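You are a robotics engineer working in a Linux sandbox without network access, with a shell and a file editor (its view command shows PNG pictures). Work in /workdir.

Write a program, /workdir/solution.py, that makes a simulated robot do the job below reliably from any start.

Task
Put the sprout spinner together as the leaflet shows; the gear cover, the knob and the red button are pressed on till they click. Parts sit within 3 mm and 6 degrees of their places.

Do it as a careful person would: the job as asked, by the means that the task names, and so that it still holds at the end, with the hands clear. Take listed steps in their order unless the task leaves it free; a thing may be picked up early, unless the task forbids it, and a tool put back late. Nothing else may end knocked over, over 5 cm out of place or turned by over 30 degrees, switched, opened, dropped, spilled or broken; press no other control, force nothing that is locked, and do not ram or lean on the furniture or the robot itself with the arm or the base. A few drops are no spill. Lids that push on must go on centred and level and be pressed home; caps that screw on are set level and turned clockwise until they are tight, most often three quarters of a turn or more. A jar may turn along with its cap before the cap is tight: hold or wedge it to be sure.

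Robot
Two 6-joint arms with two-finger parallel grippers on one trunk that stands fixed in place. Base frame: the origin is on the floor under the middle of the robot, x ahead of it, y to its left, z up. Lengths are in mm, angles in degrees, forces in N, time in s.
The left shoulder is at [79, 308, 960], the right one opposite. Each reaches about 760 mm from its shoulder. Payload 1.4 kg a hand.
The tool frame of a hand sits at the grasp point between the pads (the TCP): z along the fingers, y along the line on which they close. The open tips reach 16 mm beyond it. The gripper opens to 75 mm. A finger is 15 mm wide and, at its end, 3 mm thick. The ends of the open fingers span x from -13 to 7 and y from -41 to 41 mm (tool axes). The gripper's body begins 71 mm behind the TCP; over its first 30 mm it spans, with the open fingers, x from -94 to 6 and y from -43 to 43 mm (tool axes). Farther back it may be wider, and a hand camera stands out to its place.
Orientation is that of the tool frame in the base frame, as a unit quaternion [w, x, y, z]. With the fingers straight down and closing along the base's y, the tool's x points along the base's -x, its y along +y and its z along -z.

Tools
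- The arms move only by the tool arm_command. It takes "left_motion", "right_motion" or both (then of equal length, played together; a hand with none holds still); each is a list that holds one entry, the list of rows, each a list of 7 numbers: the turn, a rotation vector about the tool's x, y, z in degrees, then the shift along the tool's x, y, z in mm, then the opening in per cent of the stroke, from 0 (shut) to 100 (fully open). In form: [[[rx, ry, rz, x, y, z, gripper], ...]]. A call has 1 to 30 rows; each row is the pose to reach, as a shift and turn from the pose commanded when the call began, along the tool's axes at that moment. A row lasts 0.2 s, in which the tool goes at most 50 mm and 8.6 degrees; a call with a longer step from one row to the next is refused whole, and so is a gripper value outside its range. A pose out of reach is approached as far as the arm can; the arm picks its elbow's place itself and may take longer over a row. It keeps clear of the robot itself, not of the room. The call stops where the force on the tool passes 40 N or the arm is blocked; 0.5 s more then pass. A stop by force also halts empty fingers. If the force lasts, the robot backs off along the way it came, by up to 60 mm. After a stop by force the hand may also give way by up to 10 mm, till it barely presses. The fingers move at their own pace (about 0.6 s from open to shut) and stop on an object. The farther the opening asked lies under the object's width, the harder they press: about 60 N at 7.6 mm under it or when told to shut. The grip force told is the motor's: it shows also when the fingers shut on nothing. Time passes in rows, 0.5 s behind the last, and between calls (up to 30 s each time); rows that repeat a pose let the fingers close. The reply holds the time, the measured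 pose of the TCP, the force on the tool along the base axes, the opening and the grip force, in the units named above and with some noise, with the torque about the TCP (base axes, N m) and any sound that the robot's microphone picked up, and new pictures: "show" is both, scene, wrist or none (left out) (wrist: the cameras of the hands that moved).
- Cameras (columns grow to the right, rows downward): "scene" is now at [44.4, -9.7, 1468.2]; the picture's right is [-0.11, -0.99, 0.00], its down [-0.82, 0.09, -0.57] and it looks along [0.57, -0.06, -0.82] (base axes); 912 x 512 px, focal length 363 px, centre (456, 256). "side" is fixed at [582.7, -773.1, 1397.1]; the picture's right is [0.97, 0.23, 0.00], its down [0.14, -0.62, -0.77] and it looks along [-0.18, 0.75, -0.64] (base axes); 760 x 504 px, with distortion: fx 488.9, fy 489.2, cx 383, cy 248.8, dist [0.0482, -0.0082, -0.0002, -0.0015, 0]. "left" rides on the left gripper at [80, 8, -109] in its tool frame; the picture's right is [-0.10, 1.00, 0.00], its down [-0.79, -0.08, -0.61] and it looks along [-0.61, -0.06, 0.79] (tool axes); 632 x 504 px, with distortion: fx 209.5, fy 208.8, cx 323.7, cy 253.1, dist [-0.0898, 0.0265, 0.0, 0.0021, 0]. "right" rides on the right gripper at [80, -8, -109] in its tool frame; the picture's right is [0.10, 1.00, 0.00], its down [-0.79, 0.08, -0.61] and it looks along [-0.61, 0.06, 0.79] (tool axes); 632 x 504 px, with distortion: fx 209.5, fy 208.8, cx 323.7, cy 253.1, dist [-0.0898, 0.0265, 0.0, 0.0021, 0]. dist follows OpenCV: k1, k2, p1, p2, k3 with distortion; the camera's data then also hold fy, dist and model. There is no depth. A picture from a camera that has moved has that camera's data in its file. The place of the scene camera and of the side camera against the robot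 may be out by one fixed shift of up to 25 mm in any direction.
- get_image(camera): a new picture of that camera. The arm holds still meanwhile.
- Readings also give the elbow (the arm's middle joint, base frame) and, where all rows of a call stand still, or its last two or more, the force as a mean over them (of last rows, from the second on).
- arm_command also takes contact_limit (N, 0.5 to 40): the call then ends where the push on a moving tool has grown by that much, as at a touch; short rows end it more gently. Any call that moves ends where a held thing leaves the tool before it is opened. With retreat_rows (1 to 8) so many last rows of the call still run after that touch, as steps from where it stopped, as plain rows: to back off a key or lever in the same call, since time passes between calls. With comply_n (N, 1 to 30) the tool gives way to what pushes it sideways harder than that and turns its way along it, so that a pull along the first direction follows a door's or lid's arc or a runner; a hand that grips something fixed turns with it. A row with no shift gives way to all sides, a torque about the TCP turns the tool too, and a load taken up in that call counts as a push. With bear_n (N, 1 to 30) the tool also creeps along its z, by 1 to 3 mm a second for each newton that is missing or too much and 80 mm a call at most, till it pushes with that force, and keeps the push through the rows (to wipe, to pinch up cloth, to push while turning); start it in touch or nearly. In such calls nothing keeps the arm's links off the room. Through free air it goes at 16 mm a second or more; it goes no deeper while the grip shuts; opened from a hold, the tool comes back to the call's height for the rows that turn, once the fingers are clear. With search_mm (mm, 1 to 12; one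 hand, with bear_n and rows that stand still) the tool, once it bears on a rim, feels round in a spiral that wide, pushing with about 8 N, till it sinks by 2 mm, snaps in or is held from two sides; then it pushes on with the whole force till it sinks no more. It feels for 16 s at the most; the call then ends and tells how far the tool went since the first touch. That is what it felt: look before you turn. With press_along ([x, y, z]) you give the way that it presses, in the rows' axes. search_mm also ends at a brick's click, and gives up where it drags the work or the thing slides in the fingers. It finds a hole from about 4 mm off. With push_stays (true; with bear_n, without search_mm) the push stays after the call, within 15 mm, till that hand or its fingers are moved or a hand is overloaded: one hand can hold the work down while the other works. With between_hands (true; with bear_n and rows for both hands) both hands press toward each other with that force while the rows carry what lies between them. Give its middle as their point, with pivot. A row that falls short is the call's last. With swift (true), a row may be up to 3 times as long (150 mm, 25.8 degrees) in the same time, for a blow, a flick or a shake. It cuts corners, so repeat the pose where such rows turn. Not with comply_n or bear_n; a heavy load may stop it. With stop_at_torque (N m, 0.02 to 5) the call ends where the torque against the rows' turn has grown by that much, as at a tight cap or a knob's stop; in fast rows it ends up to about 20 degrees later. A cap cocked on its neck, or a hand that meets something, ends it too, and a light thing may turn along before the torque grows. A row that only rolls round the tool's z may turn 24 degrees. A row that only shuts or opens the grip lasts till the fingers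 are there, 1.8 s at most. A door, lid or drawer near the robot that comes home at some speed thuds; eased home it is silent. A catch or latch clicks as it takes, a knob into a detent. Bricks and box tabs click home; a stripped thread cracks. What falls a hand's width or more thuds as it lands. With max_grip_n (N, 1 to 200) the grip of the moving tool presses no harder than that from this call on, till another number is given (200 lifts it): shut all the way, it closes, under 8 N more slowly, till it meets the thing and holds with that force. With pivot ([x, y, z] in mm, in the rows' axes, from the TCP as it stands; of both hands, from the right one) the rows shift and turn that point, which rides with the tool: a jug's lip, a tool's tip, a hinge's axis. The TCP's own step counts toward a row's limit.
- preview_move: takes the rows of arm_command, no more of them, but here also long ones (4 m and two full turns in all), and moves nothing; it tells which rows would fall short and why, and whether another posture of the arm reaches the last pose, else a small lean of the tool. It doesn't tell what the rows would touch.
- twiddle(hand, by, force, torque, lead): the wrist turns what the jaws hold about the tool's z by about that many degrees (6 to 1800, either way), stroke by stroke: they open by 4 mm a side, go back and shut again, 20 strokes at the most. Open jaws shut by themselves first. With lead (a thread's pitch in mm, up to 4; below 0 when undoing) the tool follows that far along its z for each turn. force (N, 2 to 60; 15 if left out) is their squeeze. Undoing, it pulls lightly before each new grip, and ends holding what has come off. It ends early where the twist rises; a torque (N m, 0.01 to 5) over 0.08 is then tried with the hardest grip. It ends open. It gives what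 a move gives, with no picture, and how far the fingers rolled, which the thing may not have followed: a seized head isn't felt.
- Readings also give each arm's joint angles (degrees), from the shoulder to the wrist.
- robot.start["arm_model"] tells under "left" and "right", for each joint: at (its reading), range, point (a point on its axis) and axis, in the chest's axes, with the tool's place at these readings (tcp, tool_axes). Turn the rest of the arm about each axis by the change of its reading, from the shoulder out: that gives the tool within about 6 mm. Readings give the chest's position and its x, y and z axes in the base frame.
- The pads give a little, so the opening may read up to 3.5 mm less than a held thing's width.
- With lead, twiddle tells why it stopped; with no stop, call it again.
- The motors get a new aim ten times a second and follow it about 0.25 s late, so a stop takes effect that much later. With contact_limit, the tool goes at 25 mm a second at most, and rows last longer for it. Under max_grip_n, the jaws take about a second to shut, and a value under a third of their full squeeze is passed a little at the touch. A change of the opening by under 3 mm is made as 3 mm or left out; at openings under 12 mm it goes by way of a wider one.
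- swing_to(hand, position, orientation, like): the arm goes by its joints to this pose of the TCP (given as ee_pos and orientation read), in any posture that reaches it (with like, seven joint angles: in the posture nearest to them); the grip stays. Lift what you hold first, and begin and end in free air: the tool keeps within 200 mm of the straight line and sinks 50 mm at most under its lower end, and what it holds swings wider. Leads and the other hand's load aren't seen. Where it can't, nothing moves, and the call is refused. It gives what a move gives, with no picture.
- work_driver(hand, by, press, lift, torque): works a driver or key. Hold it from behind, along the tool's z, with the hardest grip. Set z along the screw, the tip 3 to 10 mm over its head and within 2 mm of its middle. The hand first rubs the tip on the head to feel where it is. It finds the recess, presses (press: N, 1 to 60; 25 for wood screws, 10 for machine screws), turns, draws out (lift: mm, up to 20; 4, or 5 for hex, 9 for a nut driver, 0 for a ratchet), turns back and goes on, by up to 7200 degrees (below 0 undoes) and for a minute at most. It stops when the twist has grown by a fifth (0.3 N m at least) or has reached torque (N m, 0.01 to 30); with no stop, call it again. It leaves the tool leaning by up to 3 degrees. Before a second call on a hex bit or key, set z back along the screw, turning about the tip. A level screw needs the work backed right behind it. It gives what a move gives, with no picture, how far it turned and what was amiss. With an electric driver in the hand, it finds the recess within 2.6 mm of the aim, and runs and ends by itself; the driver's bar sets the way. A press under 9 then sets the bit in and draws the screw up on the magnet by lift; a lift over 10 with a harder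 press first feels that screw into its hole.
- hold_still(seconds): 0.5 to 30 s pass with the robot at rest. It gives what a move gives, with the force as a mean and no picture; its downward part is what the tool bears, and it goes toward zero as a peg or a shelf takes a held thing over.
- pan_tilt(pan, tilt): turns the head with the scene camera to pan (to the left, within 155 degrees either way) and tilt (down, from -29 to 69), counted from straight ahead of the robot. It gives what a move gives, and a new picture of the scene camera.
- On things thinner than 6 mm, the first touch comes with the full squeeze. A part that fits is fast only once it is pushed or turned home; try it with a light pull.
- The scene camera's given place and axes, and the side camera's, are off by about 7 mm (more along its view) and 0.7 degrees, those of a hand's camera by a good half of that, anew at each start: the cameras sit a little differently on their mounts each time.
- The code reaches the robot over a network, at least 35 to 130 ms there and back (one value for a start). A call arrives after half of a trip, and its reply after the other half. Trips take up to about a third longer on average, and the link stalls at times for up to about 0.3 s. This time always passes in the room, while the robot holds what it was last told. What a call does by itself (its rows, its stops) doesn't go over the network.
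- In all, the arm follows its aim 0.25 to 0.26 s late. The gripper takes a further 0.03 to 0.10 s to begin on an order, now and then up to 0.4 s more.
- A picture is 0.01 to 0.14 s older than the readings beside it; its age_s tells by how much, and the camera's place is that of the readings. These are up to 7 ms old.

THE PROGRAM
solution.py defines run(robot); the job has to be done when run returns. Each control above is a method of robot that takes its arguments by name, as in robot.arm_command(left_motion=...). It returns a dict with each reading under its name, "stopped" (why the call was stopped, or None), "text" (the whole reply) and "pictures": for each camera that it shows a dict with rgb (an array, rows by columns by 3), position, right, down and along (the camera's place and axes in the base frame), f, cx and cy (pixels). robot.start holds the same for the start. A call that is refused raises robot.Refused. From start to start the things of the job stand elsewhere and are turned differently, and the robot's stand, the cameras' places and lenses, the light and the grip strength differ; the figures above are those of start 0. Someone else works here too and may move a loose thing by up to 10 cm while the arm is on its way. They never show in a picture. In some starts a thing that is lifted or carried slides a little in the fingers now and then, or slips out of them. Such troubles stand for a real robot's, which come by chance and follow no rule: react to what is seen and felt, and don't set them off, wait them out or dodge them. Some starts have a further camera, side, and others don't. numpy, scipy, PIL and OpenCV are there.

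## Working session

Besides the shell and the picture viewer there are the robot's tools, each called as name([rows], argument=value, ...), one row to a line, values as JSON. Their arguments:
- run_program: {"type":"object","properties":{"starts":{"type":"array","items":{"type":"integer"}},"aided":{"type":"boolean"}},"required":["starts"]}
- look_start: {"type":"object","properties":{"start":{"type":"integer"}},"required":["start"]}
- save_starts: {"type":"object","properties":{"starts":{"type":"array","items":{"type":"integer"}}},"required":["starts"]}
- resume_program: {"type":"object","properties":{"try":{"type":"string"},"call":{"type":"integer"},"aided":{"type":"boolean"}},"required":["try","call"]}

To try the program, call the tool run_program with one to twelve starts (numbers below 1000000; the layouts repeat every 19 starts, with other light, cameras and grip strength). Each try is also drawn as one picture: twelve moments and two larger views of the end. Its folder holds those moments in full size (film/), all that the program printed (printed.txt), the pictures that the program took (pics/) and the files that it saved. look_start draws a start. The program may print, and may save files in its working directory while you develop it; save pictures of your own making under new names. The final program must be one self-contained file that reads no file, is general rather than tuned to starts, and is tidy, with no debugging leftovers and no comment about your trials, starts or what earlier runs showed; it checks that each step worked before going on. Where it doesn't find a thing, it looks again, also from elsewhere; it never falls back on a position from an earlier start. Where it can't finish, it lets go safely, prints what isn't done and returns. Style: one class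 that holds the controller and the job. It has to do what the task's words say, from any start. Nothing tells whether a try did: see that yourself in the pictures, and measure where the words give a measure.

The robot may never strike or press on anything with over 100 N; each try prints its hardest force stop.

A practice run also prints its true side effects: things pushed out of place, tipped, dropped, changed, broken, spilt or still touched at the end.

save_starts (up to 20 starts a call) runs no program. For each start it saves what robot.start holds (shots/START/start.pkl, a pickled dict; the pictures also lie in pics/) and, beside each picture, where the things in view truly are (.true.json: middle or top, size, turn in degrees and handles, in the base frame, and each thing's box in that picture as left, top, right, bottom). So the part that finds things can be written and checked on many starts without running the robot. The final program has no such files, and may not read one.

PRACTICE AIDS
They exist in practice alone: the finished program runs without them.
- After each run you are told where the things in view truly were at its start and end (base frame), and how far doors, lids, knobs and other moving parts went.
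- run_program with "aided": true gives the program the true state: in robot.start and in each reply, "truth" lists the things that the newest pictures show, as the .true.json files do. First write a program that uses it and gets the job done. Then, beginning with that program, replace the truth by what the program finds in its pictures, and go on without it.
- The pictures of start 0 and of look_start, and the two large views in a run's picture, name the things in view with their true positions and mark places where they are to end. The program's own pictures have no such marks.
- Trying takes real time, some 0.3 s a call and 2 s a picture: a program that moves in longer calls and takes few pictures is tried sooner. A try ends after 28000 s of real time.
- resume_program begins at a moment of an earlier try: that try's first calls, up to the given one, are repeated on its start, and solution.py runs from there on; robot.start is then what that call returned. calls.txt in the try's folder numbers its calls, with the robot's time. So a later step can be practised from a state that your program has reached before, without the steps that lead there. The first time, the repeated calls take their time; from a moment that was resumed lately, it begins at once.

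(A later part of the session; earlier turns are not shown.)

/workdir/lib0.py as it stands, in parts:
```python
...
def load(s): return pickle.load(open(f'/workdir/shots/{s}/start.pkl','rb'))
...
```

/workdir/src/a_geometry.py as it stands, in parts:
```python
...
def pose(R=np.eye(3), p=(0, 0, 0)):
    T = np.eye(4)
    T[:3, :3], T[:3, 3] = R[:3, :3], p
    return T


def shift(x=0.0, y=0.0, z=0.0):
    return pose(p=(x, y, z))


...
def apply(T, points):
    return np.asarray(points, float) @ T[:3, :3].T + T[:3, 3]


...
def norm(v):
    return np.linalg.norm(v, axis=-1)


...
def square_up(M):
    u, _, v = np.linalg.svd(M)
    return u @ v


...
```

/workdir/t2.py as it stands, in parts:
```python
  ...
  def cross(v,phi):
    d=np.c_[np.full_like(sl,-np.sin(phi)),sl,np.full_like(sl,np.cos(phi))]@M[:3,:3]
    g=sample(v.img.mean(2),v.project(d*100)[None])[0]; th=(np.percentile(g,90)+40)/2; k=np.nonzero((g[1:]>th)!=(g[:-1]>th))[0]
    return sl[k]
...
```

```bash
cd /workdir; cat v/layouts.txt | head -150; cat shots/0/pics/000_scene.true.json | head -60
```

```text
--- 0 ['scene', 'right', 'left', 'side'] [290.1, 415.6, 991.8] [298.4, -258.1, 993.7] [-6.1, 55.2] 362.6 209.5 (504, 632, 3) (512, 912, 3)
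    spinner bowl [589.0, -30.0, 799.0] [194.0, 150.0, 87.0] 6.0 [756.0, 843.0]
    spinner basket [644.0, 160.0, 783.0] [124.0, 126.0, 54.0] -90.0 [756.0, 810.0]
    drive plate [564.0, 300.0, 765.0] [126.0, 126.0, 19.0] -90.0 [756.0, 775.0]
    spinner lid [620.0, -340.0, 763.0] [192.0, 150.0, 15.0] 81.0 [756.0, 771.0]
    small gear [445.0, -163.0, 766.0] [24.0, 23.0, 21.0] 157.0 [756.0, 777.0]
    large gear [479.0, -242.0, 771.0] [47.0, 48.0, 30.0] -70.0 [756.0, 786.0]
    spinner crank [451.0, -334.0, 767.0] [66.0, 24.0, 23.0] 52.0 [756.0, 779.0]
    gear cover [451.0, 188.0, 763.0] [80.0, 58.0, 15.0] 103.0 [756.0, 771.0]
    crank knob [471.0, -428.0, 769.0] [23.0, 23.0, 26.0] -27.0 [756.0, 782.0]
    brake button [470.0, 308.0, 763.0] [20.0, 20.0, 15.0] -70.0 [756.0, 771.0]
    door lever [289.0, 622.0, 1021.0] None None None
    door [0.0, 622.0, 999.0] None None None
    spinner board [574.0, -30.0, 755.0] [800.0, 300.0, 31.0] -90.0 [740.0, 771.0]
--- 1 ['scene', 'right', 'left', 'side'] [285.9, 422.5, 990.0] [229.9, -500.4, 991.8] [-7.7, 63.0] 382.4 209.5 (504, 632, 3) (512, 912, 3)
    spinner bowl [574.0, -30.0, 799.0] [194.0, 150.0, 87.0] -90.0 [756.0, 843.0]
    spinner basket [583.0, 173.0, 783.0] [124.0, 126.0, 54.0] 1.0 [756.0, 810.0]
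    drive plate [429.0, 355.0, 765.0] [126.0, 126.0, 19.0] -107.0 [756.0, 775.0]
    spinner lid [579.0, -265.0, 763.0] [192.0, 150.0, 15.0] -90.0 [756.0, 771.0]
    small gear [442.0, -35.0, 766.0] [24.0, 23.0, 21.0] -40.0 [756.0, 777.0]
    large gear [400.0, -333.0, 771.0] [47.0, 48.0, 30.0] -61.0 [756.0, 786.0]
    spinner crank [534.0, -413.0, 767.0] [66.0, 24.0, 23.0] -67.0 [756.0, 779.0]
    gear cover [426.0, 113.0, 763.0] [80.0, 58.0, 15.0] 47.0 [756.0, 771.0]
    crank knob [474.0, -407.0, 769.0] [23.0, 23.0, 26.0] 152.0 [756.0, 782.0]
    brake button [532.0, 266.0, 763.0] [20.0, 20.0, 15.0] 12.0 [756.0, 771.0]
    door lever [239.0, 622.0, 1021.0] None None None
    door [-50.0, 622.0, 999.0] None None None
    checked napkin [570.0, -542.0, 761.0] None None None
--- 2 ['scene', 'right', 'left', 'side'] [266.9, 60.4, 992.9] [300.7, -141.6, 991.9] [1.0, 57.4] 423.5 209.5 (504, 632, 3) (512, 912, 3)
    spinner bowl [524.0, -30.0, 799.0] [194.0, 150.0, 87.0] -90.0 [756.0, 843.0]
    spinner basket [544.0, 160.0, 783.0] [124.0, 126.0, 54.0] -90.0 [756.0, 810.0]
    drive plate [525.0, 348.0, 765.0] [126.0, 126.0, 19.0] -128.0 [756.0, 775.0]
    spinner lid [529.0, -265.0, 763.0] [192.0, 150.0, 15.0] -90.0 [756.0, 771.0]
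    small gear [358.0, 123.0, 766.0] [24.0, 23.0, 21.0] -57.0 [756.0, 777.0]
    large gear [403.0, -244.0, 771.0] [47.0, 48.0, 30.0] -14.0 [756.0, 786.0]
    spinner crank [354.0, -347.0, 767.0] [66.0, 24.0, 23.0] 171.0 [756.0, 779.0]
    gear cover [388.0, -27.0, 763.0] [80.0, 58.0, 15.0] 9.0 [756.0, 771.0]
    crank knob [480.0, -407.0, 769.0] [23.0, 23.0, 26.0] 13.0 [756.0, 782.0]
    brake button [390.0, 300.0, 763.0] [20.0, 20.0, 15.0] -23.0 [756.0, 771.0]
    spinner board [474.0, -30.0, 755.0] [800.0, 300.0, 31.0] -90.0 [740.0, 771.0]
--- 3 ['scene', 'right', 'left', 'side'] [311.6, 121.4, 993.2] [309.8, -128.5, 991.8] [-3.3, 55.7] 320.0 209.5 (504, 632, 3) (512, 912, 3)
    spinner bowl [574.0, 20.0, 799.0] [194.0, 150.0, 87.0] -90.0 [756.0, 843.0]
    spinner basket [594.0, 210.0, 783.0] [124.0, 126.0, 54.0] -90.0 [756.0, 810.0]
    drive plate [531.0, 382.0, 765.0] [126.0, 126.0, 19.0] -70.0 [756.0, 775.0]
    spinner lid [579.0, -215.0, 763.0] [192.0, 150.0, 15.0] -90.0 [756.0, 771.0]
    small gear [441.0, 79.0, 766.0] [24.0, 23.0, 21.0] -60.0 [756.0, 777.0]
    large gear [421.0, -431.0, 755.0] [47.0, 48.0, 30.0] -74.0 [740.0, 770.0]
    spinner crank [417.0, -294.0, 767.0] [66.0, 24.0, 23.0] 87.0 [756.0, 779.0]
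    gear cover [421.0, -34.0, 763.0] [80.0, 58.0, 15.0] -15.0 [756.0, 771.0]
    crank knob [434.0, -194.0, 769.0] [23.0, 23.0, 26.0] 169.0 [756.0, 782.0]
    brake button [401.0, 389.0, 763.0] [20.0, 20.0, 15.0] 8.0 [756.0, 771.0]
    spinner board [524.0, 20.0, 755.0] [800.0, 300.0, 31.0] -90.0 [740.0, 771.0]
--- 4 ['scene', 'right', 'left', 'side'] [282.6, 430.4, 991.3] [333.6, -211.7, 993.2] [2.6, 56.7] 401.3 209.5 (504, 632, 3) (512, 912, 3)
    spinner bowl [598.0, -35.0, 799.0] [194.0, 150.0, 87.0] -24.0 [756.0, 843.0]
    spinner basket [651.0, 200.0, 783.0] [124.0, 126.0, 54.0] -82.0 [756.0, 810.0]
    drive plate [562.0, 367.0, 765.0] [126.0, 126.0, 19.0] 3.0 [756.0, 775.0]
    spinner lid [629.0, -265.0, 763.0] [192.0, 150.0, 15.0] -90.0 [756.0, 771.0]
    small gear [449.0, 38.0, 766.0] [24.0, 23.0, 21.0] 133.0 [756.0, 777.0]
    large gear [454.0, -276.0, 771.0] [47.0, 48.0, 30.0] -62.0 [756.0, 786.0]
    spinner crank [444.0, -429.0, 767.0] [66.0, 24.0, 23.0] 175.0 [756.0, 779.0]
    gear cover [497.0, 137.0, 763.0] [80.0, 58.0, 15.0] -164.0 [756.0, 771.0]
    crank knob [555.0, -396.0, 769.0] [23.0, 23.0, 26.0] 20.0 [756.0, 782.0]
    brake button [498.0, 261.0, 763.0] [20.0, 20.0, 15.0] 8.0 [756.0, 771.0]
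    door lever [289.0, 622.0, 1021.0] None None None
    door [0.0, 622.0, 999.0] None None None
    spinner board [574.0, -30.0, 755.0] [800.0, 300.0, 31.0] -90.0 [740.0, 771.0]
--- 5 ['scene', 'right', 'left', 'side'] [267.0, 60.7, 993.2] [219.8, -506.1, 991.8] [-8.6, 56.5] 368.1 209.5 (504, 632, 3) (512, 912, 3)
    spinner bowl [571.0, -46.0, 799.0] [194.0, 150.0, 87.0] -90.0 [756.0, 843.0]
    spinner basket [590.0, 144.0, 783.0] [124.0, 126.0, 54.0] -90.0 [756.0, 810.0]
    drive plate [524.0, 312.0, 765.0] [126.0, 126.0, 19.0] -89.0 [756.0, 775.0]
    spinner lid [594.0, -311.0, 763.0] [192.0, 150.0, 15.0] 90.0 [756.0, 771.0]
    small gear [514.0, -176.0, 766.0] [24.0, 23.0, 21.0] 34.0 [756.0, 777.0]
    large gear [463.0, -265.0, 771.0] [47.0, 48.0, 30.0] 47.0 [756.0, 786.0]
    spinner crank [403.0, -354.0, 767.0] [66.0, 24.0, 23.0] -152.0 [756.0, 779.0]
    gear cover [399.0, -9.0, 763.0] [80.0, 58.0, 15.0] -30.0 [756.0, 771.0]
    crank knob [470.0, -395.0, 769.0] [23.0, 23.0, 26.0] 132.0 [756.0, 782.0]
    brake button [400.0, 262.0, 763.0] [20.0, 20.0, 15.0] 45.0 [756.0, 771.0]
    spinner board [521.0, -46.0, 755.0] [800.0, 300.0, 31.0] -90.0 [740.0, 771.0]
    checked napkin [570.0, -542.0, 761.0] None None None
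--- 6 ['scene', 'right', 'left', 'side'] [276.3, 441.5, 991.1] [245.5, -483.6, 991.2] [1.3, 55.9] 345.1 209.5 (504, 632, 3) (512, 912, 3)
    spinner bowl [574.0, -30.0, 799.0] [194.0, 150.0, 87.0] -90.0 [756.0, 843.0]
    spinner basket [608.0, 153.0, 783.0] [124.0, 126.0, 54.0] 95.0 [756.0, 810.0]
    drive plate [544.0, 394.0, 760.0] [126.0, 126.0, 19.0] 56.0 [734.0, 787.0]
    spinner lid [579.0, -265.0, 763.0] [192.0, 150.0, 15.0] -90.0 [756.0, 771.0]
    small gear [419.0, 98.0, 766.0] [24.0, 23.0, 21.0] -156.0 [756.0, 777.0]
    large gear [439.0, -230.0, 771.0] [47.0, 48.0, 30.0] -90.0 [756.0, 786.0]
    spinner crank [439.0, -321.0, 767.0] [66.0, 24.0, 23.0] -90.0 [756.0, 779.0]
    gear cover [442.0, -75.0, 763.0] [80.0, 58.0, 15.0] -6.0 [756.0, 771.0]
    crank knob [508.0, -417.0, 769.0] [23.0, 23.0, 26.0] 138.0 [756.0, 782.0]
    brake button [654.0, 254.0, 763.0] [20.0, 20.0, 15.0] 5.0 [756.0, 771.0]
    door lever [239.0, 622.0, 1021.0] None None None
    door [-50.0, 622.0, 999.0] None None None
    checked napkin [570.0, -542.0, 761.0] None None None
--- 7 ['scene', 'right', 'left', 'side'] [280.9, 435.9, 990.9] [238.2, -484.1, 1021.4] [6.4, 56.2] 363.3 209.5 (504, 632, 3) (512, 912, 3)
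    spinner bowl [574.0, 20.0, 799.0] [194.0, 150.0, 87.0] -90.0 [756.0, 843.0]
    spinner basket [570.0, 208.0, 783.0] [124.0, 126.0, 54.0] -6.0 [756.0, 810.0]
    drive plate [478.0, 383.0, 765.0] [126.0, 126.0, 19.0] 23.0 [756.0, 775.0]
    spinner lid [579.0, -215.0, 763.0] [192.0, 150.0, 15.0] -90.0 [756.0, 771.0]
    small gear [376.0, -219.0, 766.0] [24.0, 23.0, 21.0] 60.0 [756.0, 777.0]
    large gear [439.0, -180.0, 771.0] [47.0, 48.0, 30.0] -90.0 [756.0, 786.0]
    spinner crank [464.0, -256.0, 767.0] [66.0, 24.0, 23.0] 60.0 [756.0, 779.0]
    gear cover [414.0, 8.0, 763.0] [80.0, 58.0, 15.0] 12.0 [756.0, 771.0]
    crank knob [479.0, -319.0, 769.0] [23.0, 23.0, 26.0] 94.0 [756.0, 782.0]
    brake button [604.0, 385.0, 763.0] [20.0, 20.0, 15.0] 179.0 [756.0, 771.0]
    door lever [239.0, 672.0, 1021.0] None None None
    door [-50.0, 672.0, 999.0] None None None
    checked napkin [570.0, -492.0, 761.0] None None None
--- 8 ['scene', 'right', 'left', 'side'] [274.1, 451.3, 991.3] [284.6, -175.1, 992.3] [-0.3, 53.4] 353.7 209.5 (504, 632, 3) (512, 912, 3)
    spinner bowl [624.0, 20.0, 799.0] [194.0, 150.0, 87.0] -90.0 [756.0, 843.0]
    spinner basket [644.0, 210.0, 783.0] [124.0, 126.0, 54.0] -90.0 [756.0, 810.0]
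    drive plate [517.0, 399.0, 765.0] [126.0, 126.0, 19.0] -132.0 [756.0, 775.0]
    spinner lid [627.0, -236.0, 763.0] [192.0, 150.0, 15.0] 179.0 [756.0, 771.0]
    small gear [478.0, -51.0, 766.0] [24.0, 23.0, 21.0] -109.0 [756.0, 777.0]
    large gear [446.0, -389.0, 767.0] [47.0, 48.0, 30.0] 111.0 [736.0, 797.0]
    spinner crank [489.0, -271.0, 767.0] [66.0, 24.0, 23.0] -90.0 [756.0, 779.0]
    gear cover [483.0, 120.0, 763.0] [80.0, 58.0, 15.0] 110.0 [756.0, 771.0]
    crank knob [564.0, -342.0, 769.0] [23.0, 23.0, 26.0] -113.0 [756.0, 782.0]
    brake button [678.0, 335.0, 763.0] [20.0, 20.0, 15.0] -136.0 [756.0, 771.0]
    door lever [289.0, 672.0, 1021.0] None None None
    door [0.0, 672.0, 999.0] None None None
    spinner board [574.0, 20.0, 755.0] [800.0, 300.0, 31.0] -90.0 [740.0, 771.0]
--- 9 ['scene', 'right', 'left', 'side'] [306.0, 385.3, 991.9] [297.3, -334.2, 992.4] [-5.8, 56.0] 324.7 209.5 (504, 632, 3) (512, 912, 3)
    spinner bowl [574.0, -80.0, 799.0] [194.0, 150.0, 87.0] -90.0 [756.0, 843.0]
    spinner basket [594.0, 110.0, 783.0] [124.0, 126.0, 54.0] -90.0 [756.0, 810.0]
    drive plate [490.0, 312.0, 765.0] [126.0, 126.0, 19.0] -25.0 [756.0, 775.0]
    spinner lid [579.0, -315.0, 763.0] [192.0, 150.0, 15.0] -90.0 [756.0, 771.0]
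    small gear [377.0, -238.0, 766.0] [24.0, 23.0, 21.0] -143.0 [756.0, 777.0]
    large gear [455.0, -284.0, 771.0] [47.0, 48.0, 30.0] 113.0 [756.0, 786.0]
    spinner crank [416.0, -440.0, 767.0] [66.0, 24.0, 23.0] -163.0 [756.0, 779.0]
    gear cover [394.0, -19.0, 763.0] [80.0, 58.0, 15.0] -95.0 [756.0, 771.0]
    crank knob [410.0, -511.0, 753.0] [23.0, 23.0, 26.0] 149.0 [740.0, 766.0]
    brake button [605.0, 211.0, 763.0] [20.0, 20.0, 15.0] -71.0 [756.0, 771.0]
    door lever [239.0, 572.0, 1021.0] None None None
    door [-50.0, 572.0, 999.0] None None None
    spinner board [524.0, -80.0, 755.0] [800.0, 300.0, 31.0] -90.0 [740.0, 771.0]
    checked napkin [570.0, -592.0, 761.0] None None None
--- 10 ['scene', 'right', 'left', 'side'] [279.4, 431.8, 990.1] [238.8, -492.4, 992.4] [16.0, 57.8] 353.4 209.5 (504, 632, 3) (512, 912, 3)
    spinner bowl [572.0, 27.0, 799.0] [194.0, 150.0, 87.0] -80.0 [756.0, 843.0]
    spinner basket [644.0, 210.0, 783.0] [124.0, 126.0, 54.0] -90.0 [756.0, 810.0]
    drive plate [475.0, 343.0, 765.0] [126.0, 126.0, 19.0] 13.0 [756.0, 775.0]
    spinner lid [629.0, -215.0, 763.0] [192.0, 150.0, 15.0] -90.0 [756.0, 771.0]
    small gear [447.0, -100.0, 766.0] [24.0, 23.0, 21.0] -14.0 [756.0, 777.0]
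    large gear [486.0, -250.0, 771.0] [47.0, 48.0, 30.0] -60.0 [756.0, 786.0]
    spinner crank [556.0, -356.0, 767.0] [66.0, 24.0, 23.0] -9.0 [756.0, 779.0]
    gear cover [470.0, 206.0, 763.0] [80.0, 58.0, 15.0] 85.0 [756.0, 771.0]
    crank knob [464.0, -371.0, 769.0] [23.0, 23.0, 26.0] -2.0 [756.0, 782.0]
    brake button [660.0, 387.0, 763.0] [20.0, 20.0, 15.0] 44.0 [756.0, 771.0]
    door lever [289.0, 672.0, 1021.0] None None None
    door [0.0, 672.0, 999.0] None None None
    checked napkin [620.0, -492.0, 761.0] None None None
{"time_s": 0.0, "things": [{"name": "spinner bowl", "centre": [589.0, -30.0, 799.0], "size": [194.0, 150.0, 87.0], "yaw": 6.0, "tilt": 0, "foot_top_z": [756.0, 843.0], "box": [409, 183, 475, 254]}, {"name": "spinner basket", "centre": [644.0, 160.0, 783.0], "size": [124.0, 126.0, 54.0], "yaw": -90.0, "tilt": 0, "foot_top_z": [756.0, 810.0], "box": [336, 190, 388, 239]}, {"name": "drive plate", "centre": [564.0, 300.0, 765.0], "size": [126.0, 126.0, 19.0], "yaw": -90.0, "tilt": 0, "foot_top_z": [756.0, 775.0], "box": [278, 231, 333, 275]}, {"name": "spinner lid", "centre": [620.0, -340.0, 763.0], "size": [192.0, 150.0, 15.0], "yaw": 81.0, "tilt": 0, "foot_top_z": [756.0, 771.0], "box": [524, 188, 589, 237]}, {"name": "small gear", "centre": [445.0, -163.0, 766.0], "size": [24.0, 23.0, 21.0], "yaw": 157.0, "tilt": 0, "foot_top_z": [756.0, 777.0], "box": [502, 269, 513, 279]}, {"name": "large gear", "centre": [479.0, -242.0, 771.0], "size": [47.0, 48.0, 30.0], "yaw": -70.0, "tilt": 0, "foot_top_z": [756.0, 786.0], "box": [527, 252, 548, 271]}, {"name": "spinner crank", "centre": [451.0, -334.0, 767.0], "size": [66.0, 24.0, 23.0], "yaw": 52.0, "tilt": 0, "foot_top_z": [756.0, 779.0], "box": [566, 257, 594, 277]}, {"name": "gear cover", "centre":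 [451.0, 188.0, 763.0], "size": [80.0, 58.0, 15.0], "yaw": 103.0, "tilt": 0, "foot_top_z": [756.0, 771.0], "box": [330, 272, 371, 306]}, {"name": "crank knob", "centre": [471.0, -428.0, 769.0], "size": [23.0, 23.0, 26.0], "yaw": -27.0, "tilt": 0, "foot_top_z": [756.0, 782.0], "box": [611, 248, 623, 261]}, {"name": "brake button", "centre": [470.0, 308.0, 763.0], "size": [20.0, 20.0, 15.0], "yaw": -70.0, "tilt": 0, "foot_top_z": [756.0, 771.0], "box": [291, 281, 303, 292]}, {"name": "door lever", "centre": [289.0, 622.0, 1021.0], "handles": [[258.0, 544.0, 1022.0]], "moves": "turns", "axis": [0.0, -1.0, 0.0], "pivot": [328.0, 602.0, 1020.0], "now": -0.0, "shut_open": [0.0, 40.0], "box": [0, 294, 43, 344]}, {"name": "door", "centre": [0.0, 622.0, 999.0], "handles": [[272.0, 542.0, 978.0]], "moves": "turns", "axis": [0.0, 0.0, -1.0], "pivot": [-392.0, 598.0, 1000.0], "now": 0.0, "shut_open": [0.0, 100.0], "box": [0, 255, 287, 512]}, {"name": "spinner board", "centre": [574.0, -30.0, 755.0], "size": [800.0, 300.0, 31.0], "yaw": -90.0, "tilt": 0, "foot_top_z": [740.0, 771.0], "box": [267, 183, 622, 312]}]}
```

View /workdir/v/sc6.png

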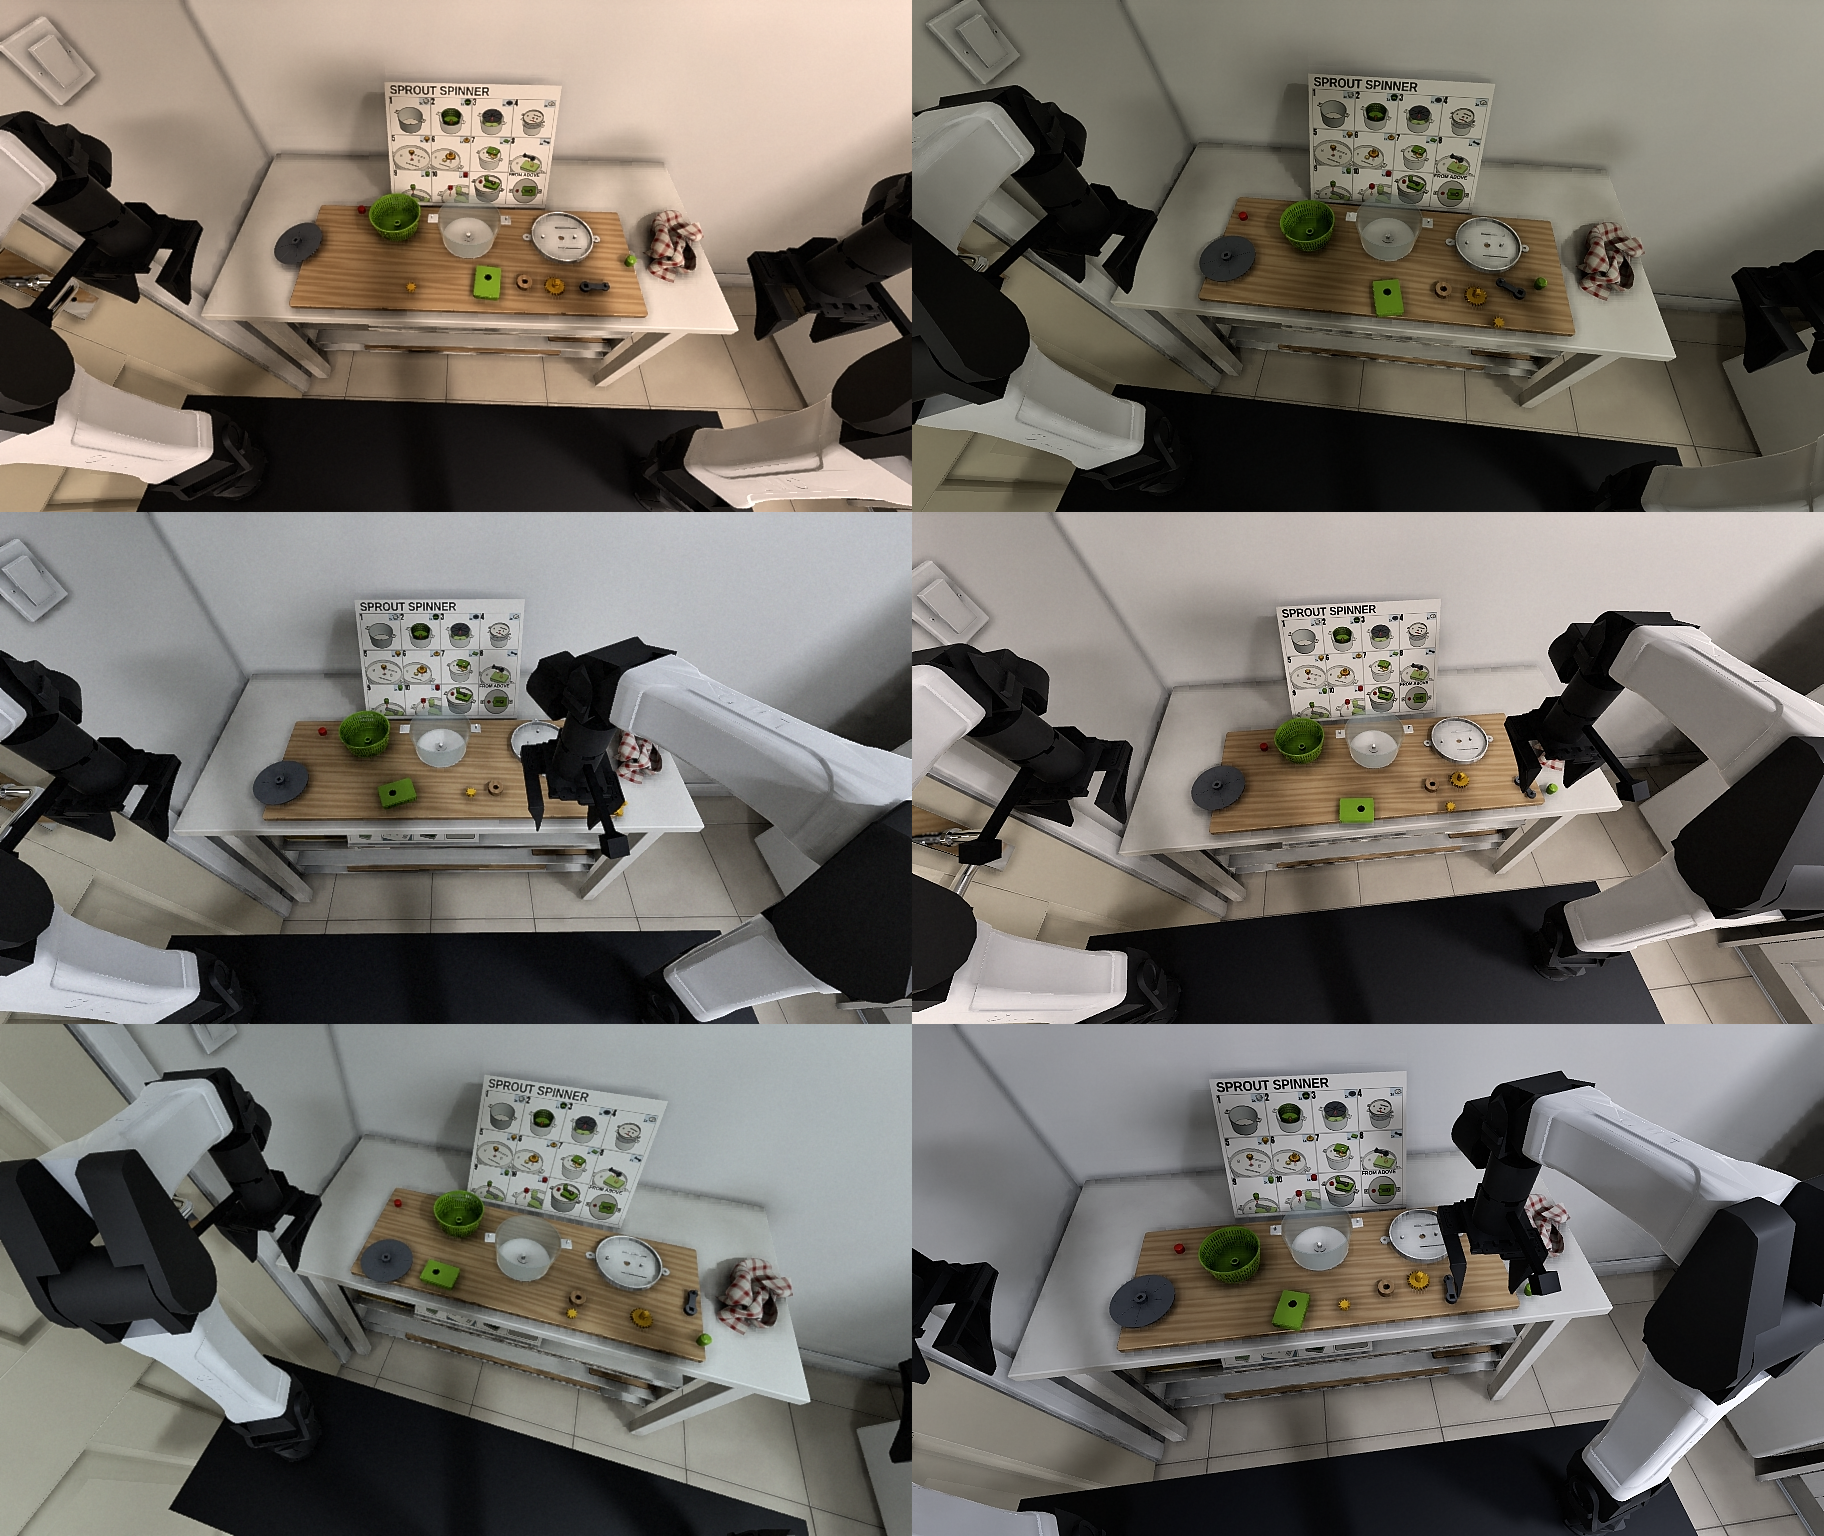

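```bash
cd /workdir; export OMP_NUM_THREADS=1; cat > src/d_arm.py <<'EOF'


# ---------------------------------------------------------------- arms (joint angles in radians)

AXES = (2, 1, 1, 1, 0, 2)


def turns(axis, angles):
    """Poses turned about the x, y or z axis by each of the angles."""
    T = np.tile(np.eye(4), np.shape(angles) + (1, 1))
    i, j = (axis + 1) % 3, (axis + 2) % 3
    T[..., i, i] = T[..., j, j] = np.cos(angles)
    T[..., j, i], T[..., i, j] = np.sin(angles), -np.sin(angles)
    return T


def make_arm(model, chest):
    """Link lengths and joint limits, with the angles counted from the arm stretched upward."""
    at, limits, points, axes = (np.delete(np.array(model[k], float), 2, 0) for k in ("at", "range", "point", "axis"))
    points += chest
    tool = pose(square_up(np.array(model["tool_axes"]).T), np.add(model["tcp"], chest))
    wrist = points[4] + axes[4] * ((points[5] - points[4]) @ axes[4])
    lengths = norm(np.diff([*points[1:4], wrist], axis=0))
    links = [shift(*points[0, :2], points[1, 2]), shift(norm((points[1] - points[0])[:2])),
             *[shift(z=length) for length in lengths], np.eye(4), shift(*-apply(inv(tool), wrist))]
    arm = Record(links=links, lengths=lengths)
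    q = solve_arm(arm, tool)
    sense = np.sign((joint_axes(arm, q)[0] * axes).sum(1))
    arm.low, arm.high = np.sort(q[:, None] + sense[:, None] * (limits - at[:, None]) * DEG).T + [[3 * DEG], [-3 * DEG]]
    arm.low[2] = 27 * DEG
    return arm


def arm_frames(arm, q):
    frames = [np.eye(4)]
    for k, axis in enumerate(AXES):
        frames.append(frames[-1] @ arm.links[k] @ turns(axis, q[..., k]))
    return frames[1:] + [frames[-1] @ arm.links[6]]


def joint_axes(arm, q):
    """The joints' axes, and the nudge of the tool for a turn of each joint."""
    frames = arm_frames(arm, q)
    axes = np.array([T[:3, axis] for T, axis in zip(frames, AXES)])
    levers = frames[-1][:3, 3] - np.array(frames[:6])[:, :3, 3]
    return axes, np.c_[np.cross(axes, levers), axes].T


def solve_arm(arm, T):
    """Joint angles for tool poses; out of reach, the elbow comes out straight."""
    upper, fore, link = arm.lengths
    x, y, z = np.moveaxis((T @ inv(arm.links[6]))[..., :3, 3] - arm.links[0][:3, 3], -1, 0)
    swing = np.arctan2(y, x)
    R = turns(2, -swing) @ T
    pitch = np.arctan2(R[..., 0, 2], R[..., 2, 2]) % (2 * np.pi)
    out, up = np.hypot(x, y) - arm.links[1][0, 3] - link * np.sin(pitch), z - link * np.cos(pitch)
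    elbow = np.arccos(np.clip((out ** 2 + up ** 2 - upper ** 2 - fore ** 2) / (2 * upper * fore), -1, 1))
    shoulder = np.arctan2(out, up) - np.arctan2(fore * np.sin(elbow), upper + fore * np.cos(elbow))
    return np.stack([swing, shoulder, elbow, pitch - shoulder - elbow, -np.arcsin(np.clip(R[..., 1, 2], -1, 1)),
                     np.arctan2(R[..., 1, 0], R[..., 1, 1])], -1)


def slack(arm, q):
    """Degrees left to the nearest joint limit."""
    return np.minimum(q - arm.low, arm.high - q).min(-1) / DEG
EOF
cat > t13.py <<'EOF'
from lib0 import *; from models import *; from dev1 import q2R
exec(open('src/d_arm.py').read())
np.set_printoptions(suppress=True,linewidth=220,precision=2)
for s in (2,7):
    S=pickle.load(open(f'runs/007_start{s}/shots.pkl','rb')); S0=load(s)
    A={h:make_arm(S0['arm_model'][h],np.array(S0['chest position'])) for h in ('left','right')}
    a=A['right']; print(a.low/DEG,a.high/DEG,a.lengths,a.links[6][:3,3],a.links[0][:3,3],a.links[1][:3,3])
    R=[]
    for o in S:
        if 'cmd' not in o: continue
        h=o['hand']; a=A[h]; T=pose(q2R(o[h+'_orientation']),o[h+'_ee_pos']); q=solve_arm(a,T); aim=solve_arm(a,o['cmd'])
        J=joint_axes(a,q)[1]; tau=J.T@np.r_[np.array(o[h+'_wrist_force'])/1000,o[h+'_torque']]
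        if s==2: print(o['tag'][:10].ljust(10),o['kw'] and list(o['kw'].values()),(aim-q)/DEG,tau,np.array(o[h+'_wrist_force']))
        if not any(k in o['kw'] for k in('bear_n',)): R.append(np.r_[(aim-q)/DEG,tau])
    R=np.array(R)[:45]
    for j in range(6):
        p=np.polyfit(R[:,j],R[:,6+j],1); print(s,j,p,np.std(R[:,6+j]-np.polyval(p,R[:,j]))/p[0],np.std(R[:,j]))
EOF
python3 t13.py
```

```text
[-145.01  -85.01   27.    -71.24  -85.   -115.01] [169.99 114.99 158.24  98.76  85.   114.99] [264.03 252.24  74.01] [ 44.02   0.03 166.29] [  60.1 -300.   960. ] [20.01  0.    0.  ]
self       ['wrist'] [-0.1   0.03  0.12 -0.45 -0.12  0.26] [-0.13 -0.35 -0.78 -0.47  0.04 -0.05] [ 1.2 -0.3  1.6]
           {} [ 0.03  0.49 -0.84  0.48  0.12 -0.57] [ 0.27  0.46  0.95  0.75 -0.13  0.1 ] [-2.9 -1.1 -0.6]
step       {} [ 0.01  0.42 -0.44  0.35  0.06 -0.3 ] [-0.11  0.27  0.64  0.53  0.03 -0.01] [-1.7 -1.4 -0.3]
step       {} [ 0.07  0.24 -0.08  0.17  0.18 -0.03] [-0.15  0.33  0.42  0.28  0.07 -0.03] [-0.6 -0.8 -0.5]
step       {} [ 0.14  0.28  0.1  -0.07  0.27  0.02] [ 0.1  -0.04  0.29  0.35 -0.01  0.01] [-1.3 -0.6  0.3]
step       {} [ 0.08  0.37 -0.34  0.42  0.06  0.13] [-0.53 -0.2   0.06  0.19  0.15 -0.08] [ 0.  -1.4  0.6]
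step       {} [ 0.19  0.32 -0.04  0.2   0.29  0.32] [-0.23 -0.07  0.01  0.06  0.05 -0.05] [ 0.1 -0.6  0.2]
step       {} [0.28 0.35 0.05 0.22 0.47 0.41] [ 0.16 -0.39 -0.46 -0.27 -0.08 -0.01] [0.7 0.8 0.7]
step       {} [-0.02  0.3  -0.2   0.22 -0.1  -0.07] [ 0.01  0.04  0.29  0.29 -0.   -0.02] [-1.  -0.7  0.1]
step       {} [ 0.05  0.25  0.06 -0.06  0.16  0.09] [-0.19  0.58  0.81  0.54  0.05 -0.05] [-1.4 -1.5 -0.9]
step       {} [ 0.12  0.41 -0.16  0.22  0.19  0.17] [-0.5  -0.18  0.15  0.25  0.18 -0.08] [-0.4 -1.6  0.5]
step       {} [0.23 0.24 0.03 0.09 0.35 0.38] [-0.36 -0.11  0.07  0.13  0.1  -0.04] [-0.1 -1.   0.3]
step       {} [ 0.14 -0.09  0.47 -0.5   0.27  0.24] [-0.08  0.22  0.65  0.57  0.03 -0.04] [-1.8 -1.5 -0.1]
step       {} [-0.02 -0.06 -0.16  0.07  0.04  0.14] [-0.11 -0.07 -0.06 -0.04  0.03 -0.03] [ 0.2 -0.2  0.1]
step       {} [-0.03 -0.13 -0.31  0.3  -0.06  0.02] [-0.39  0.14  0.37  0.31  0.13 -0.05] [-0.6 -1.4 -0.1]
step       {} [-0.05 -0.35  0.13 -0.28 -0.15 -0.01] [ 0.05  0.42  0.49  0.26 -0.06  0.04] [-1.  -0.5 -0.8]
step       {} [-0.15 -0.35 -0.13 -0.02 -0.27 -0.21] [ 0.09  0.18  0.04 -0.05 -0.06 -0.  ] [ 0.2  0.3 -0.4]
step       {} [-0.2  -0.31  0.    0.07 -0.26  0.12] [-0.1  -1.25 -2.29 -1.7   0.02  0.08] [5.9 3.9 1.8]
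step       {} [-0.21 -0.32 -0.14  0.08 -0.45 -0.14] [ 0.16  0.05 -0.08 -0.12 -0.01 -0.01] [ 0.2  0.5 -0.2]
step       {} [-0.03 -0.33 -0.11  0.22 -0.05 -0.12] [-0.13 -0.02 -0.51 -0.52  0.04  0.  ] [ 2.1  1.1 -0.2]
step       {} [-0.07 -0.44  0.03 -0.18 -0.16 -0.27] [ 0.18  0.07 -0.67 -0.76 -0.05  0.01] [ 2.5  2.1 -0.6]
step       {} [-0.12 -0.44 -0.04 -0.13 -0.32 -0.06] [ 0.82 -0.56 -1.36 -1.14 -0.28  0.08] [3.  4.  0.6]
step       {} [-0.11 -0.42  0.24 -0.06 -0.41 -0.28] [ 0.28 -0.67 -2.08 -1.85 -0.11  0.01] [6.2 4.7 0.5]
step       {} [-0.12 -0.35 -0.16  0.06 -0.37 -0.05] [-0.01 -0.21 -0.57 -0.49  0.01  0.01] [1.7 1.1 0.2]
step       {} [ 0.03 -0.21 -0.18  0.08  0.04 -0.07] [-0.1  -0.4  -0.74 -0.56  0.02  0.01] [2.  1.1 0.6]
step       {} [-0.08 -0.49  0.29 -0.5  -0.21 -0.28] [-0.19  0.09  0.02 -0.06  0.08 -0.04] [ 0.3 -0.3 -0.3]
step       {} [-0.01 -0.41  0.06 -0.1  -0.16  0.01] [-0.24 -0.79 -1.53 -1.18  0.06 -0.05] [4.4 2.2 1.2]
step       {} [-0.11 -0.56 -0.04 -0.2  -0.27 -0.08] [ 0.3   0.29  0.18  0.03 -0.07  0.01] [-0.3  0.5 -0.6]
step       {} [-0.15 -0.24 -0.18  0.25 -0.32 -0.33] [-0.19  0.12 -0.51 -0.62  0.09 -0.01] [ 2.5  1.2 -0.5]
step       {} [-0.06 -0.31  0.09 -0.02 -0.15 -0.04] [ 0.41  0.56  0.62  0.36 -0.12  0.07] [-1.5  0.1 -1. ]
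step       {} [-0.18 -0.33  0.05 -0.1  -0.36 -0.26] [ 0.43 -0.26 -0.38 -0.24 -0.12  0.04] [0.4 1.3 0.5]
step       {} [-0.11 -0.51  0.22 -0.53 -0.21  0.02] [ 0.27  0.93  1.63  1.25 -0.08 -0.02] [-4.3 -2.2 -1.4]
step       {} [-0.01 -0.04 -0.51  0.41 -0.19  0.13] [ 0.32 -0.48 -0.68 -0.44 -0.05 -0.01] [1.2 1.5 0.9]
step       {} [-0.    0.04 -0.33  0.16 -0.11  0.26] [ 0.32  0.18  0.02 -0.07 -0.14 -0.01] [ 0.1  0.7 -0.4]
step       {} [ 0.08  0.14 -0.39  0.35  0.04  0.45] [-0.42  0.21 -0.25 -0.39  0.15 -0.07] [ 2.   0.2 -0.6]
step       {} [ 0.31  0.21  0.09 -0.19  0.09  0.19] [ 0.08 -0.9  -1.8  -1.41  0.01  0.01] [4.8 3.3 1.4]
step       {} [ 0.15  0.22 -0.13 -0.13  0.06  0.28] [ 0.06  0.36  0.63  0.49  0.   -0.01] [-1.6 -0.9 -0.5]
step       {} [ 0.2   0.39 -0.41  0.44  0.12  0.34] [-0.39 -0.29 -0.34 -0.18  0.11 -0.06] [ 1.1 -0.3  0.6]
step       {} [ 0.14  0.35 -0.09 -0.05  0.24  0.4 ] [ 0.17  0.11  0.1   0.02 -0.05 -0.04] [-0.3  0.1 -0.3]
step       {} [ 0.16  0.28 -0.02 -0.07  0.26  0.14] [-0.21  0.46  0.75  0.55  0.06 -0.02] [-1.5 -1.5 -0.7]
step       {} [ 0.06  0.33 -0.18  0.04  0.28  0.06] [-0.57 -0.7  -0.76 -0.39  0.16 -0.09] [ 2.  -0.2  1.4]
step       {} [ 0.14  0.52 -0.61  0.48  0.31  0.13] [-0.45 -0.65 -0.88 -0.57  0.12 -0.04] [2.3 0.4 1.1]
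rand       {} [ 0.19 -0.14 -0.25 -0.03  0.23 -0.18] [-0.39  0.8   0.68  0.26  0.14 -0.04] [-0.2 -1.1 -1.6]
rand       {} [ 0.1  -0.15 -0.3   0.28  0.18 -0.01] [-0.51  0.14 -0.01 -0.08  0.17 -0.06] [ 1.  -0.6 -0.3]
rand       {} [-0.08  0.15  0.39 -0.08 -0.24  0.42] [-0.07 -0.35 -0.33 -0.15  0.09 -0.01] [0.5 0.2 0.7]
rand       {} [ 0.03  0.31 -0.23  0.35  0.01  0.55] [-0.07  1.16  2.53  2.08 -0.01 -0.01] [-6.9 -4.7 -1.4]
rand       {} [ 0.23 -0.68  0.38 -0.41 -0.14  0.17] [-0.06 -0.36 -0.45 -0.26  0.07 -0.04] [1.  0.5 0.7]
rand       {} [-0.12 -0.29  0.12  0.13 -0.23  0.13] [-0.05 -0.64 -1.4  -1.13  0.04 -0.01] [4.  2.5 0.9]
rand       {} [-0.    0.06  0.03  0.34  0.19 -0.03] [ 0.16 -0.23 -0.16 -0.03 -0.05  0.  ] [-0.1  0.3  0.5]
rand       {} [ 0.05  0.23  0.05 -0.16  0.09  0.24] [-0.32 -0.41 -1.09 -0.91  0.16 -0.04] [3.7 1.6 0.4]
rand       {} [ 0.1  -0.48 -0.11  0.16 -0.18 -0.08] [-0.2  -0.51 -0.85 -0.62  0.06  0.04] [2.2 1.1 0.7]
rand       {} [-0.15 -0.27  0.13 -0.    0.1   0.15] [ 0.23 -0.39 -0.54 -0.36 -0.1   0.01] [0.9 1.1 0.6]
rand       {} [-0.27  0.26  0.05 -0.19  0.23 -0.3 ] [-0.15  0.48  0.17 -0.09  0.02  0.03] [ 0.6  0.1 -1.1]
rand       {} [ 0.14  0.46 -0.33  0.17 -0.42 -0.03] [ 0.02  0.23  0.63  0.54  0.03 -0.01] [-1.8 -1.2 -0.1]
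rand       {} [-0.14 -0.16 -0.49  0.09  0.18  0.12] [ 0.11  0.02 -0.12 -0.13 -0.02 -0.02] [ 0.4  0.5 -0.1]
rand       {} [ 0.04 -0.14 -0.3   0.46  0.32 -0.01] [-0.06 -0.22 -0.78 -0.73 -0.02 -0.  ] [2.5 1.5 0. ]
rand       {} [ 0.02 -0.43 -0.26  0.14  0.08  0.35] [-0.13  0.45  0.34  0.08  0.1  -0.08] [-0.1 -0.5 -1. ]
rand       {} [ 0.32 -0.07 -0.03 -0.21  0.1  -0.08] [-0.17  0.16  0.15  0.07  0.09 -0.02] [ 0.  -0.4 -0.3]
rand       {} [-0.08 -0.21 -0.5   0.75 -0.26  0.39] [-0.22  0.17 -0.34 -0.48  0.11 -0.03] [ 1.9  0.7 -0.7]
rand       {} [ 0.18  0.31 -0.48  0.16  0.03 -0.16] [-0.06  0.13  0.62  0.59  0.05 -0.04] [-2.  -1.5  0. ]
rand       {} [-0.06 -0.17 -0.34  0.37  0.05 -0.06] [ 0.17 -0.49 -0.72 -0.47 -0.04  0.02] [1.5 1.4 0.9]
rand       {} [ 0.21 -0.05 -0.48  0.18  0.23  0.52] [ 0.07 -0.09 -0.3  -0.26  0.   -0.02] [0.9 0.7 0.1]
rand       {} [-0.02  0.29 -0.23  0.27 -0.13  0.29] [ 0.14  0.06 -0.1  -0.14 -0.03 -0.  ] [ 0.4  0.6 -0.2]
rand       {} [ 0.23  0.44 -0.44  0.18  0.36 -0.1 ] [ 0.27  0.29  0.43  0.32 -0.14  0.03] [-1.2 -0.2 -0.4]
rand       {} [-0.24  0.49  0.03 -0.01  0.26  0.04] [-0.08 -0.9  -1.77 -1.34  0.02 -0.05] [4.9 2.8 1.3]
rand       {} [ 0.05 -0.03  0.05 -0.11  0.13  0.29] [ 0.12  0.44  0.53  0.31 -0.05 -0.01] [-1.1 -0.5 -0.8]
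           {} [-0.35 -0.17 -0.17  0.38 -0.08 -0.08] [ 0.04 -0.23 -0.65 -0.41 -0.02 -0.02] [1.6 0.4 0.2]
           ['wrist'] [ 0.01  0.22  0.14  0.03 -0.12  0.19] [ 0.06 -0.23 -0.19 -0.05 -0.03  0.01] [0.  0.2 0.7]
touch      {} [-0.05  0.21  0.24 -0.07 -0.14  0.13] [-0.14 -0.35 -0.26 -0.04  0.06  0.02] [ 0.1 -0.3  1.2]
touch      {} [-0.02  0.43  0.15 -0.09 -0.15  0.16] [ 0.1  -0.46 -0.62 -0.27 -0.04  0.  ] [0.9 0.5 1. ]
touch      {} [ 0.03  0.22  0.08  0.2  -0.15  0.09] [ 0.36 -0.09 -0.12 -0.05 -0.18  0.11] [-0.1  1.3  0.2]
touch      {} [ 0.01  0.12  0.24  0.14 -0.14  0.19] [-0.05 -0.21  0.22  0.25  0.06 -0.02] [-1.1 -0.4  1.5]
touch      {} [ 0.03  0.05  0.16  0.17 -0.12  0.2 ] [ 0.15 -0.48 -0.26  0.   -0.06  0.04] [-0.3  0.5  1.8]
touch      {} [-0.04  0.17  0.12  0.09 -0.14  0.14] [ 0.   -0.09  0.01  0.05 -0.02  0.02] [-0.2  0.   0.5]
touch      {} [-0.02  0.57  0.22 -0.3  -0.15  0.16] [ 0.   -1.3  -0.87 -0.17  0.    0.  ] [0.  0.  4.3]
touch      {} [-0.06  1.34  0.38 -1.22 -0.16  0.12] [ 0.16 -1.95 -0.65  0.22 -0.06  0.  ] [-2.1  0.   7.9]
touch      {} [-0.06  2.07  0.56 -2.13 -0.16  0.12] [ 0.15 -3.02 -0.87  0.42 -0.1   0.05] [-3.7 -0.3 12.5]
touch      {} [-0.06  2.83  0.69 -3.02 -0.16  0.12] [-0.03 -3.99 -1.02  0.63  0.   -0.02] [-5.1 -1.3 16.7]
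touch      {} [-0.05  3.6   0.9  -4.01 -0.16  0.13] [-0.06 -4.82 -0.96  0.93  0.06 -0.03] [-7.1 -1.8 20.6]
touch      {} [-0.03  4.39  1.   -4.89 -0.15  0.15] [ 0.4  -6.13 -1.29  1.14 -0.19  0.04] [-9.1 -0.8 26.1]
touch      {} [-0.03  5.11  1.04 -5.66 -0.15  0.15] [-0.02 -7.31 -1.97  1.06 -0.   -0.01] [-9.1 -2.1 30.3]
touch      {} [-0.01  5.47  1.14 -6.58 -0.1   0.15] [ 0.1  -7.54 -1.54  1.4  -0.05  0.  ] [-10.8  -2.1  32.2]
touch      {} [ 0.03  5.08  1.07 -5.65 -0.13  0.21] [ 0.04 -6.55 -0.57  1.71 -0.01  0.06] [-12.1  -2.4  29.3]
touch      {} [-0.08  3.95  0.96 -4.41 -0.17  0.1 ] [ 0.04 -5.85 -1.73  0.72  0.02 -0.01] [-6.9 -1.4 23.8]
touch      {} [ 0.03  2.8   0.77 -3.08 -0.13  0.21] [ 0.04 -3.62 -0.42  0.91  0.01  0.06] [-6.4 -1.1 16.1]
touch      {} [-0.01  1.67  0.55 -1.73 -0.14  0.17] [ 0.11 -2.63 -0.9   0.25 -0.04  0.03] [-2.8 -0.2 10.5]
touch      {} [-0.03  0.56  0.29 -0.35 -0.15  0.15] [ 0.1  -1.35 -0.87 -0.14  0.   -0.04] [-0.1  0.2  4.6]
touch      {} [ 0.06 -0.45 -0.08  0.92 -0.13  0.12] [-0.11  0.12 -0.05 -0.11  0.03  0.05] [ 0.4 -0.1 -0.8]
touch      {} [-0.06 -0.47 -0.11  0.37 -0.2   0.11] [ 0.15  0.27  0.33  0.17 -0.1   0.01] [-0.5  0.3 -0.5]
touch      {} [-0.06 -0.43 -0.4   0.62 -0.2   0.11] [-0.01  0.22 -0.01 -0.1   0.01  0.01] [ 0.5  0.1 -1.1]
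           {} [-0.   -0.47 -0.43  0.81 -0.19  0.17] [-0.15  0.49  0.47  0.13  0.07 -0.01] [-0.3 -0.5 -1.5]
bear       [3, [np.float64(0.3420201433256687), np.float64(0.0), np.float64(0.9396926207859084)]] [-0.03 -5.55 -1.8   7.85 -0.15  0.15] [ 0.13 -1.32 -0.35  0.18 -0.06  0.02] [-1.8  0.   5.4]
bear       [8, [np.float64(0.3420201433256687), np.float64(0.0), np.float64(0.9396926207859084)]] [-0.06 -5.62 -1.8   7.91 -0.16  0.12] [ 0.11 -2.4  -0.42  0.51 -0.03 -0.02] [-3.8 -0.6 10.4]
bear       [20, [np.float64(0.3420201433256687), np.float64(0.0), np.float64(0.9396926207859084)]] [-0.02 -5.68 -1.8   7.98 -0.15  0.15] [-0.21 -4.86 -0.95  0.94  0.13 -0.03] [-7.1 -2.2 20.8]
after      {} [-0.02 -5.68 -1.8   7.98 -0.15  0.15] [ 0.06 -5.17 -1.19  0.87 -0.   -0.  ] [-7.2 -1.4 21.7]
after      {} [-0.1  -8.49 -4.58 12.75 -0.07  0.17] [-0.07  0.51  0.31  0.04  0.05 -0.02] [ 0.2 -0.2 -1.8]
limit      [4] [-0.07  0.77  0.43 -1.17 -0.12  0.09] [-0.2  -0.01  0.23  0.16  0.09 -0.06] [-0.6 -0.9  0.5]
after      {} [ 0.15 -0.2  -0.7   0.67  0.08  0.14] [-0.02  0.26  0.24  0.01  0.01 -0.04] [ 0.  -0.2 -1. ]
           {} [ 0.06  0.08 -0.06  0.01  0.24 -0.09] [-0.02 -0.07  0.03  0.08 -0.01 -0.07] [-0.2 -0.3  0.2]
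other      ['wrist'] [-0.34  0.33 -0.21 -0.4  -0.38  0.48] [ 0.07  0.15  0.53  0.35 -0.   -0.04] [-1.2  0.9 -0.8]
           {} [-0.08  0.27 -0.48  0.45 -0.26 -0.37] [ 0.13  0.37  0.71  0.54 -0.05  0.08] [-1.9 -0.6 -0.8]
           {} [ 0.23  0.29 -0.26  0.27  0.4   0.37] [-0.42 -0.04  0.1   0.12  0.18 -0.06] [-0.1 -1.2  0. ]
2 0 [-0.95 -0.03] -0.28756120217775677 0.12975246429805656
2 1 [-0.05 -0.04] -9.084986587128643 0.3250832982312475
2 2 [-0.29 -0.19] -2.6846287687069927 0.250695094906153
2 3 [-0.07 -0.14] -8.476284346421062 0.2573404928439367
2 4 [0.18 0.02] 0.4899531358590324 0.23422159658805217
2 5 [-0.08 -0.01] -0.44583519642499536 0.23100612974505141Traceback (most recent call last):
  File "/workdir/t13.py", line 5, in <module>
    S=pickle.load(open(f'runs/007_start{s}/shots.pkl','rb')); S0=load(s)
                  ~~~~^^^^^^^^^^^^^^^^^^^^^^^^^^^^^^^^^^^^^
FileNotFoundError: [Errno 2] No such file or directory: 'runs/007_start7/shots.pkl'
```

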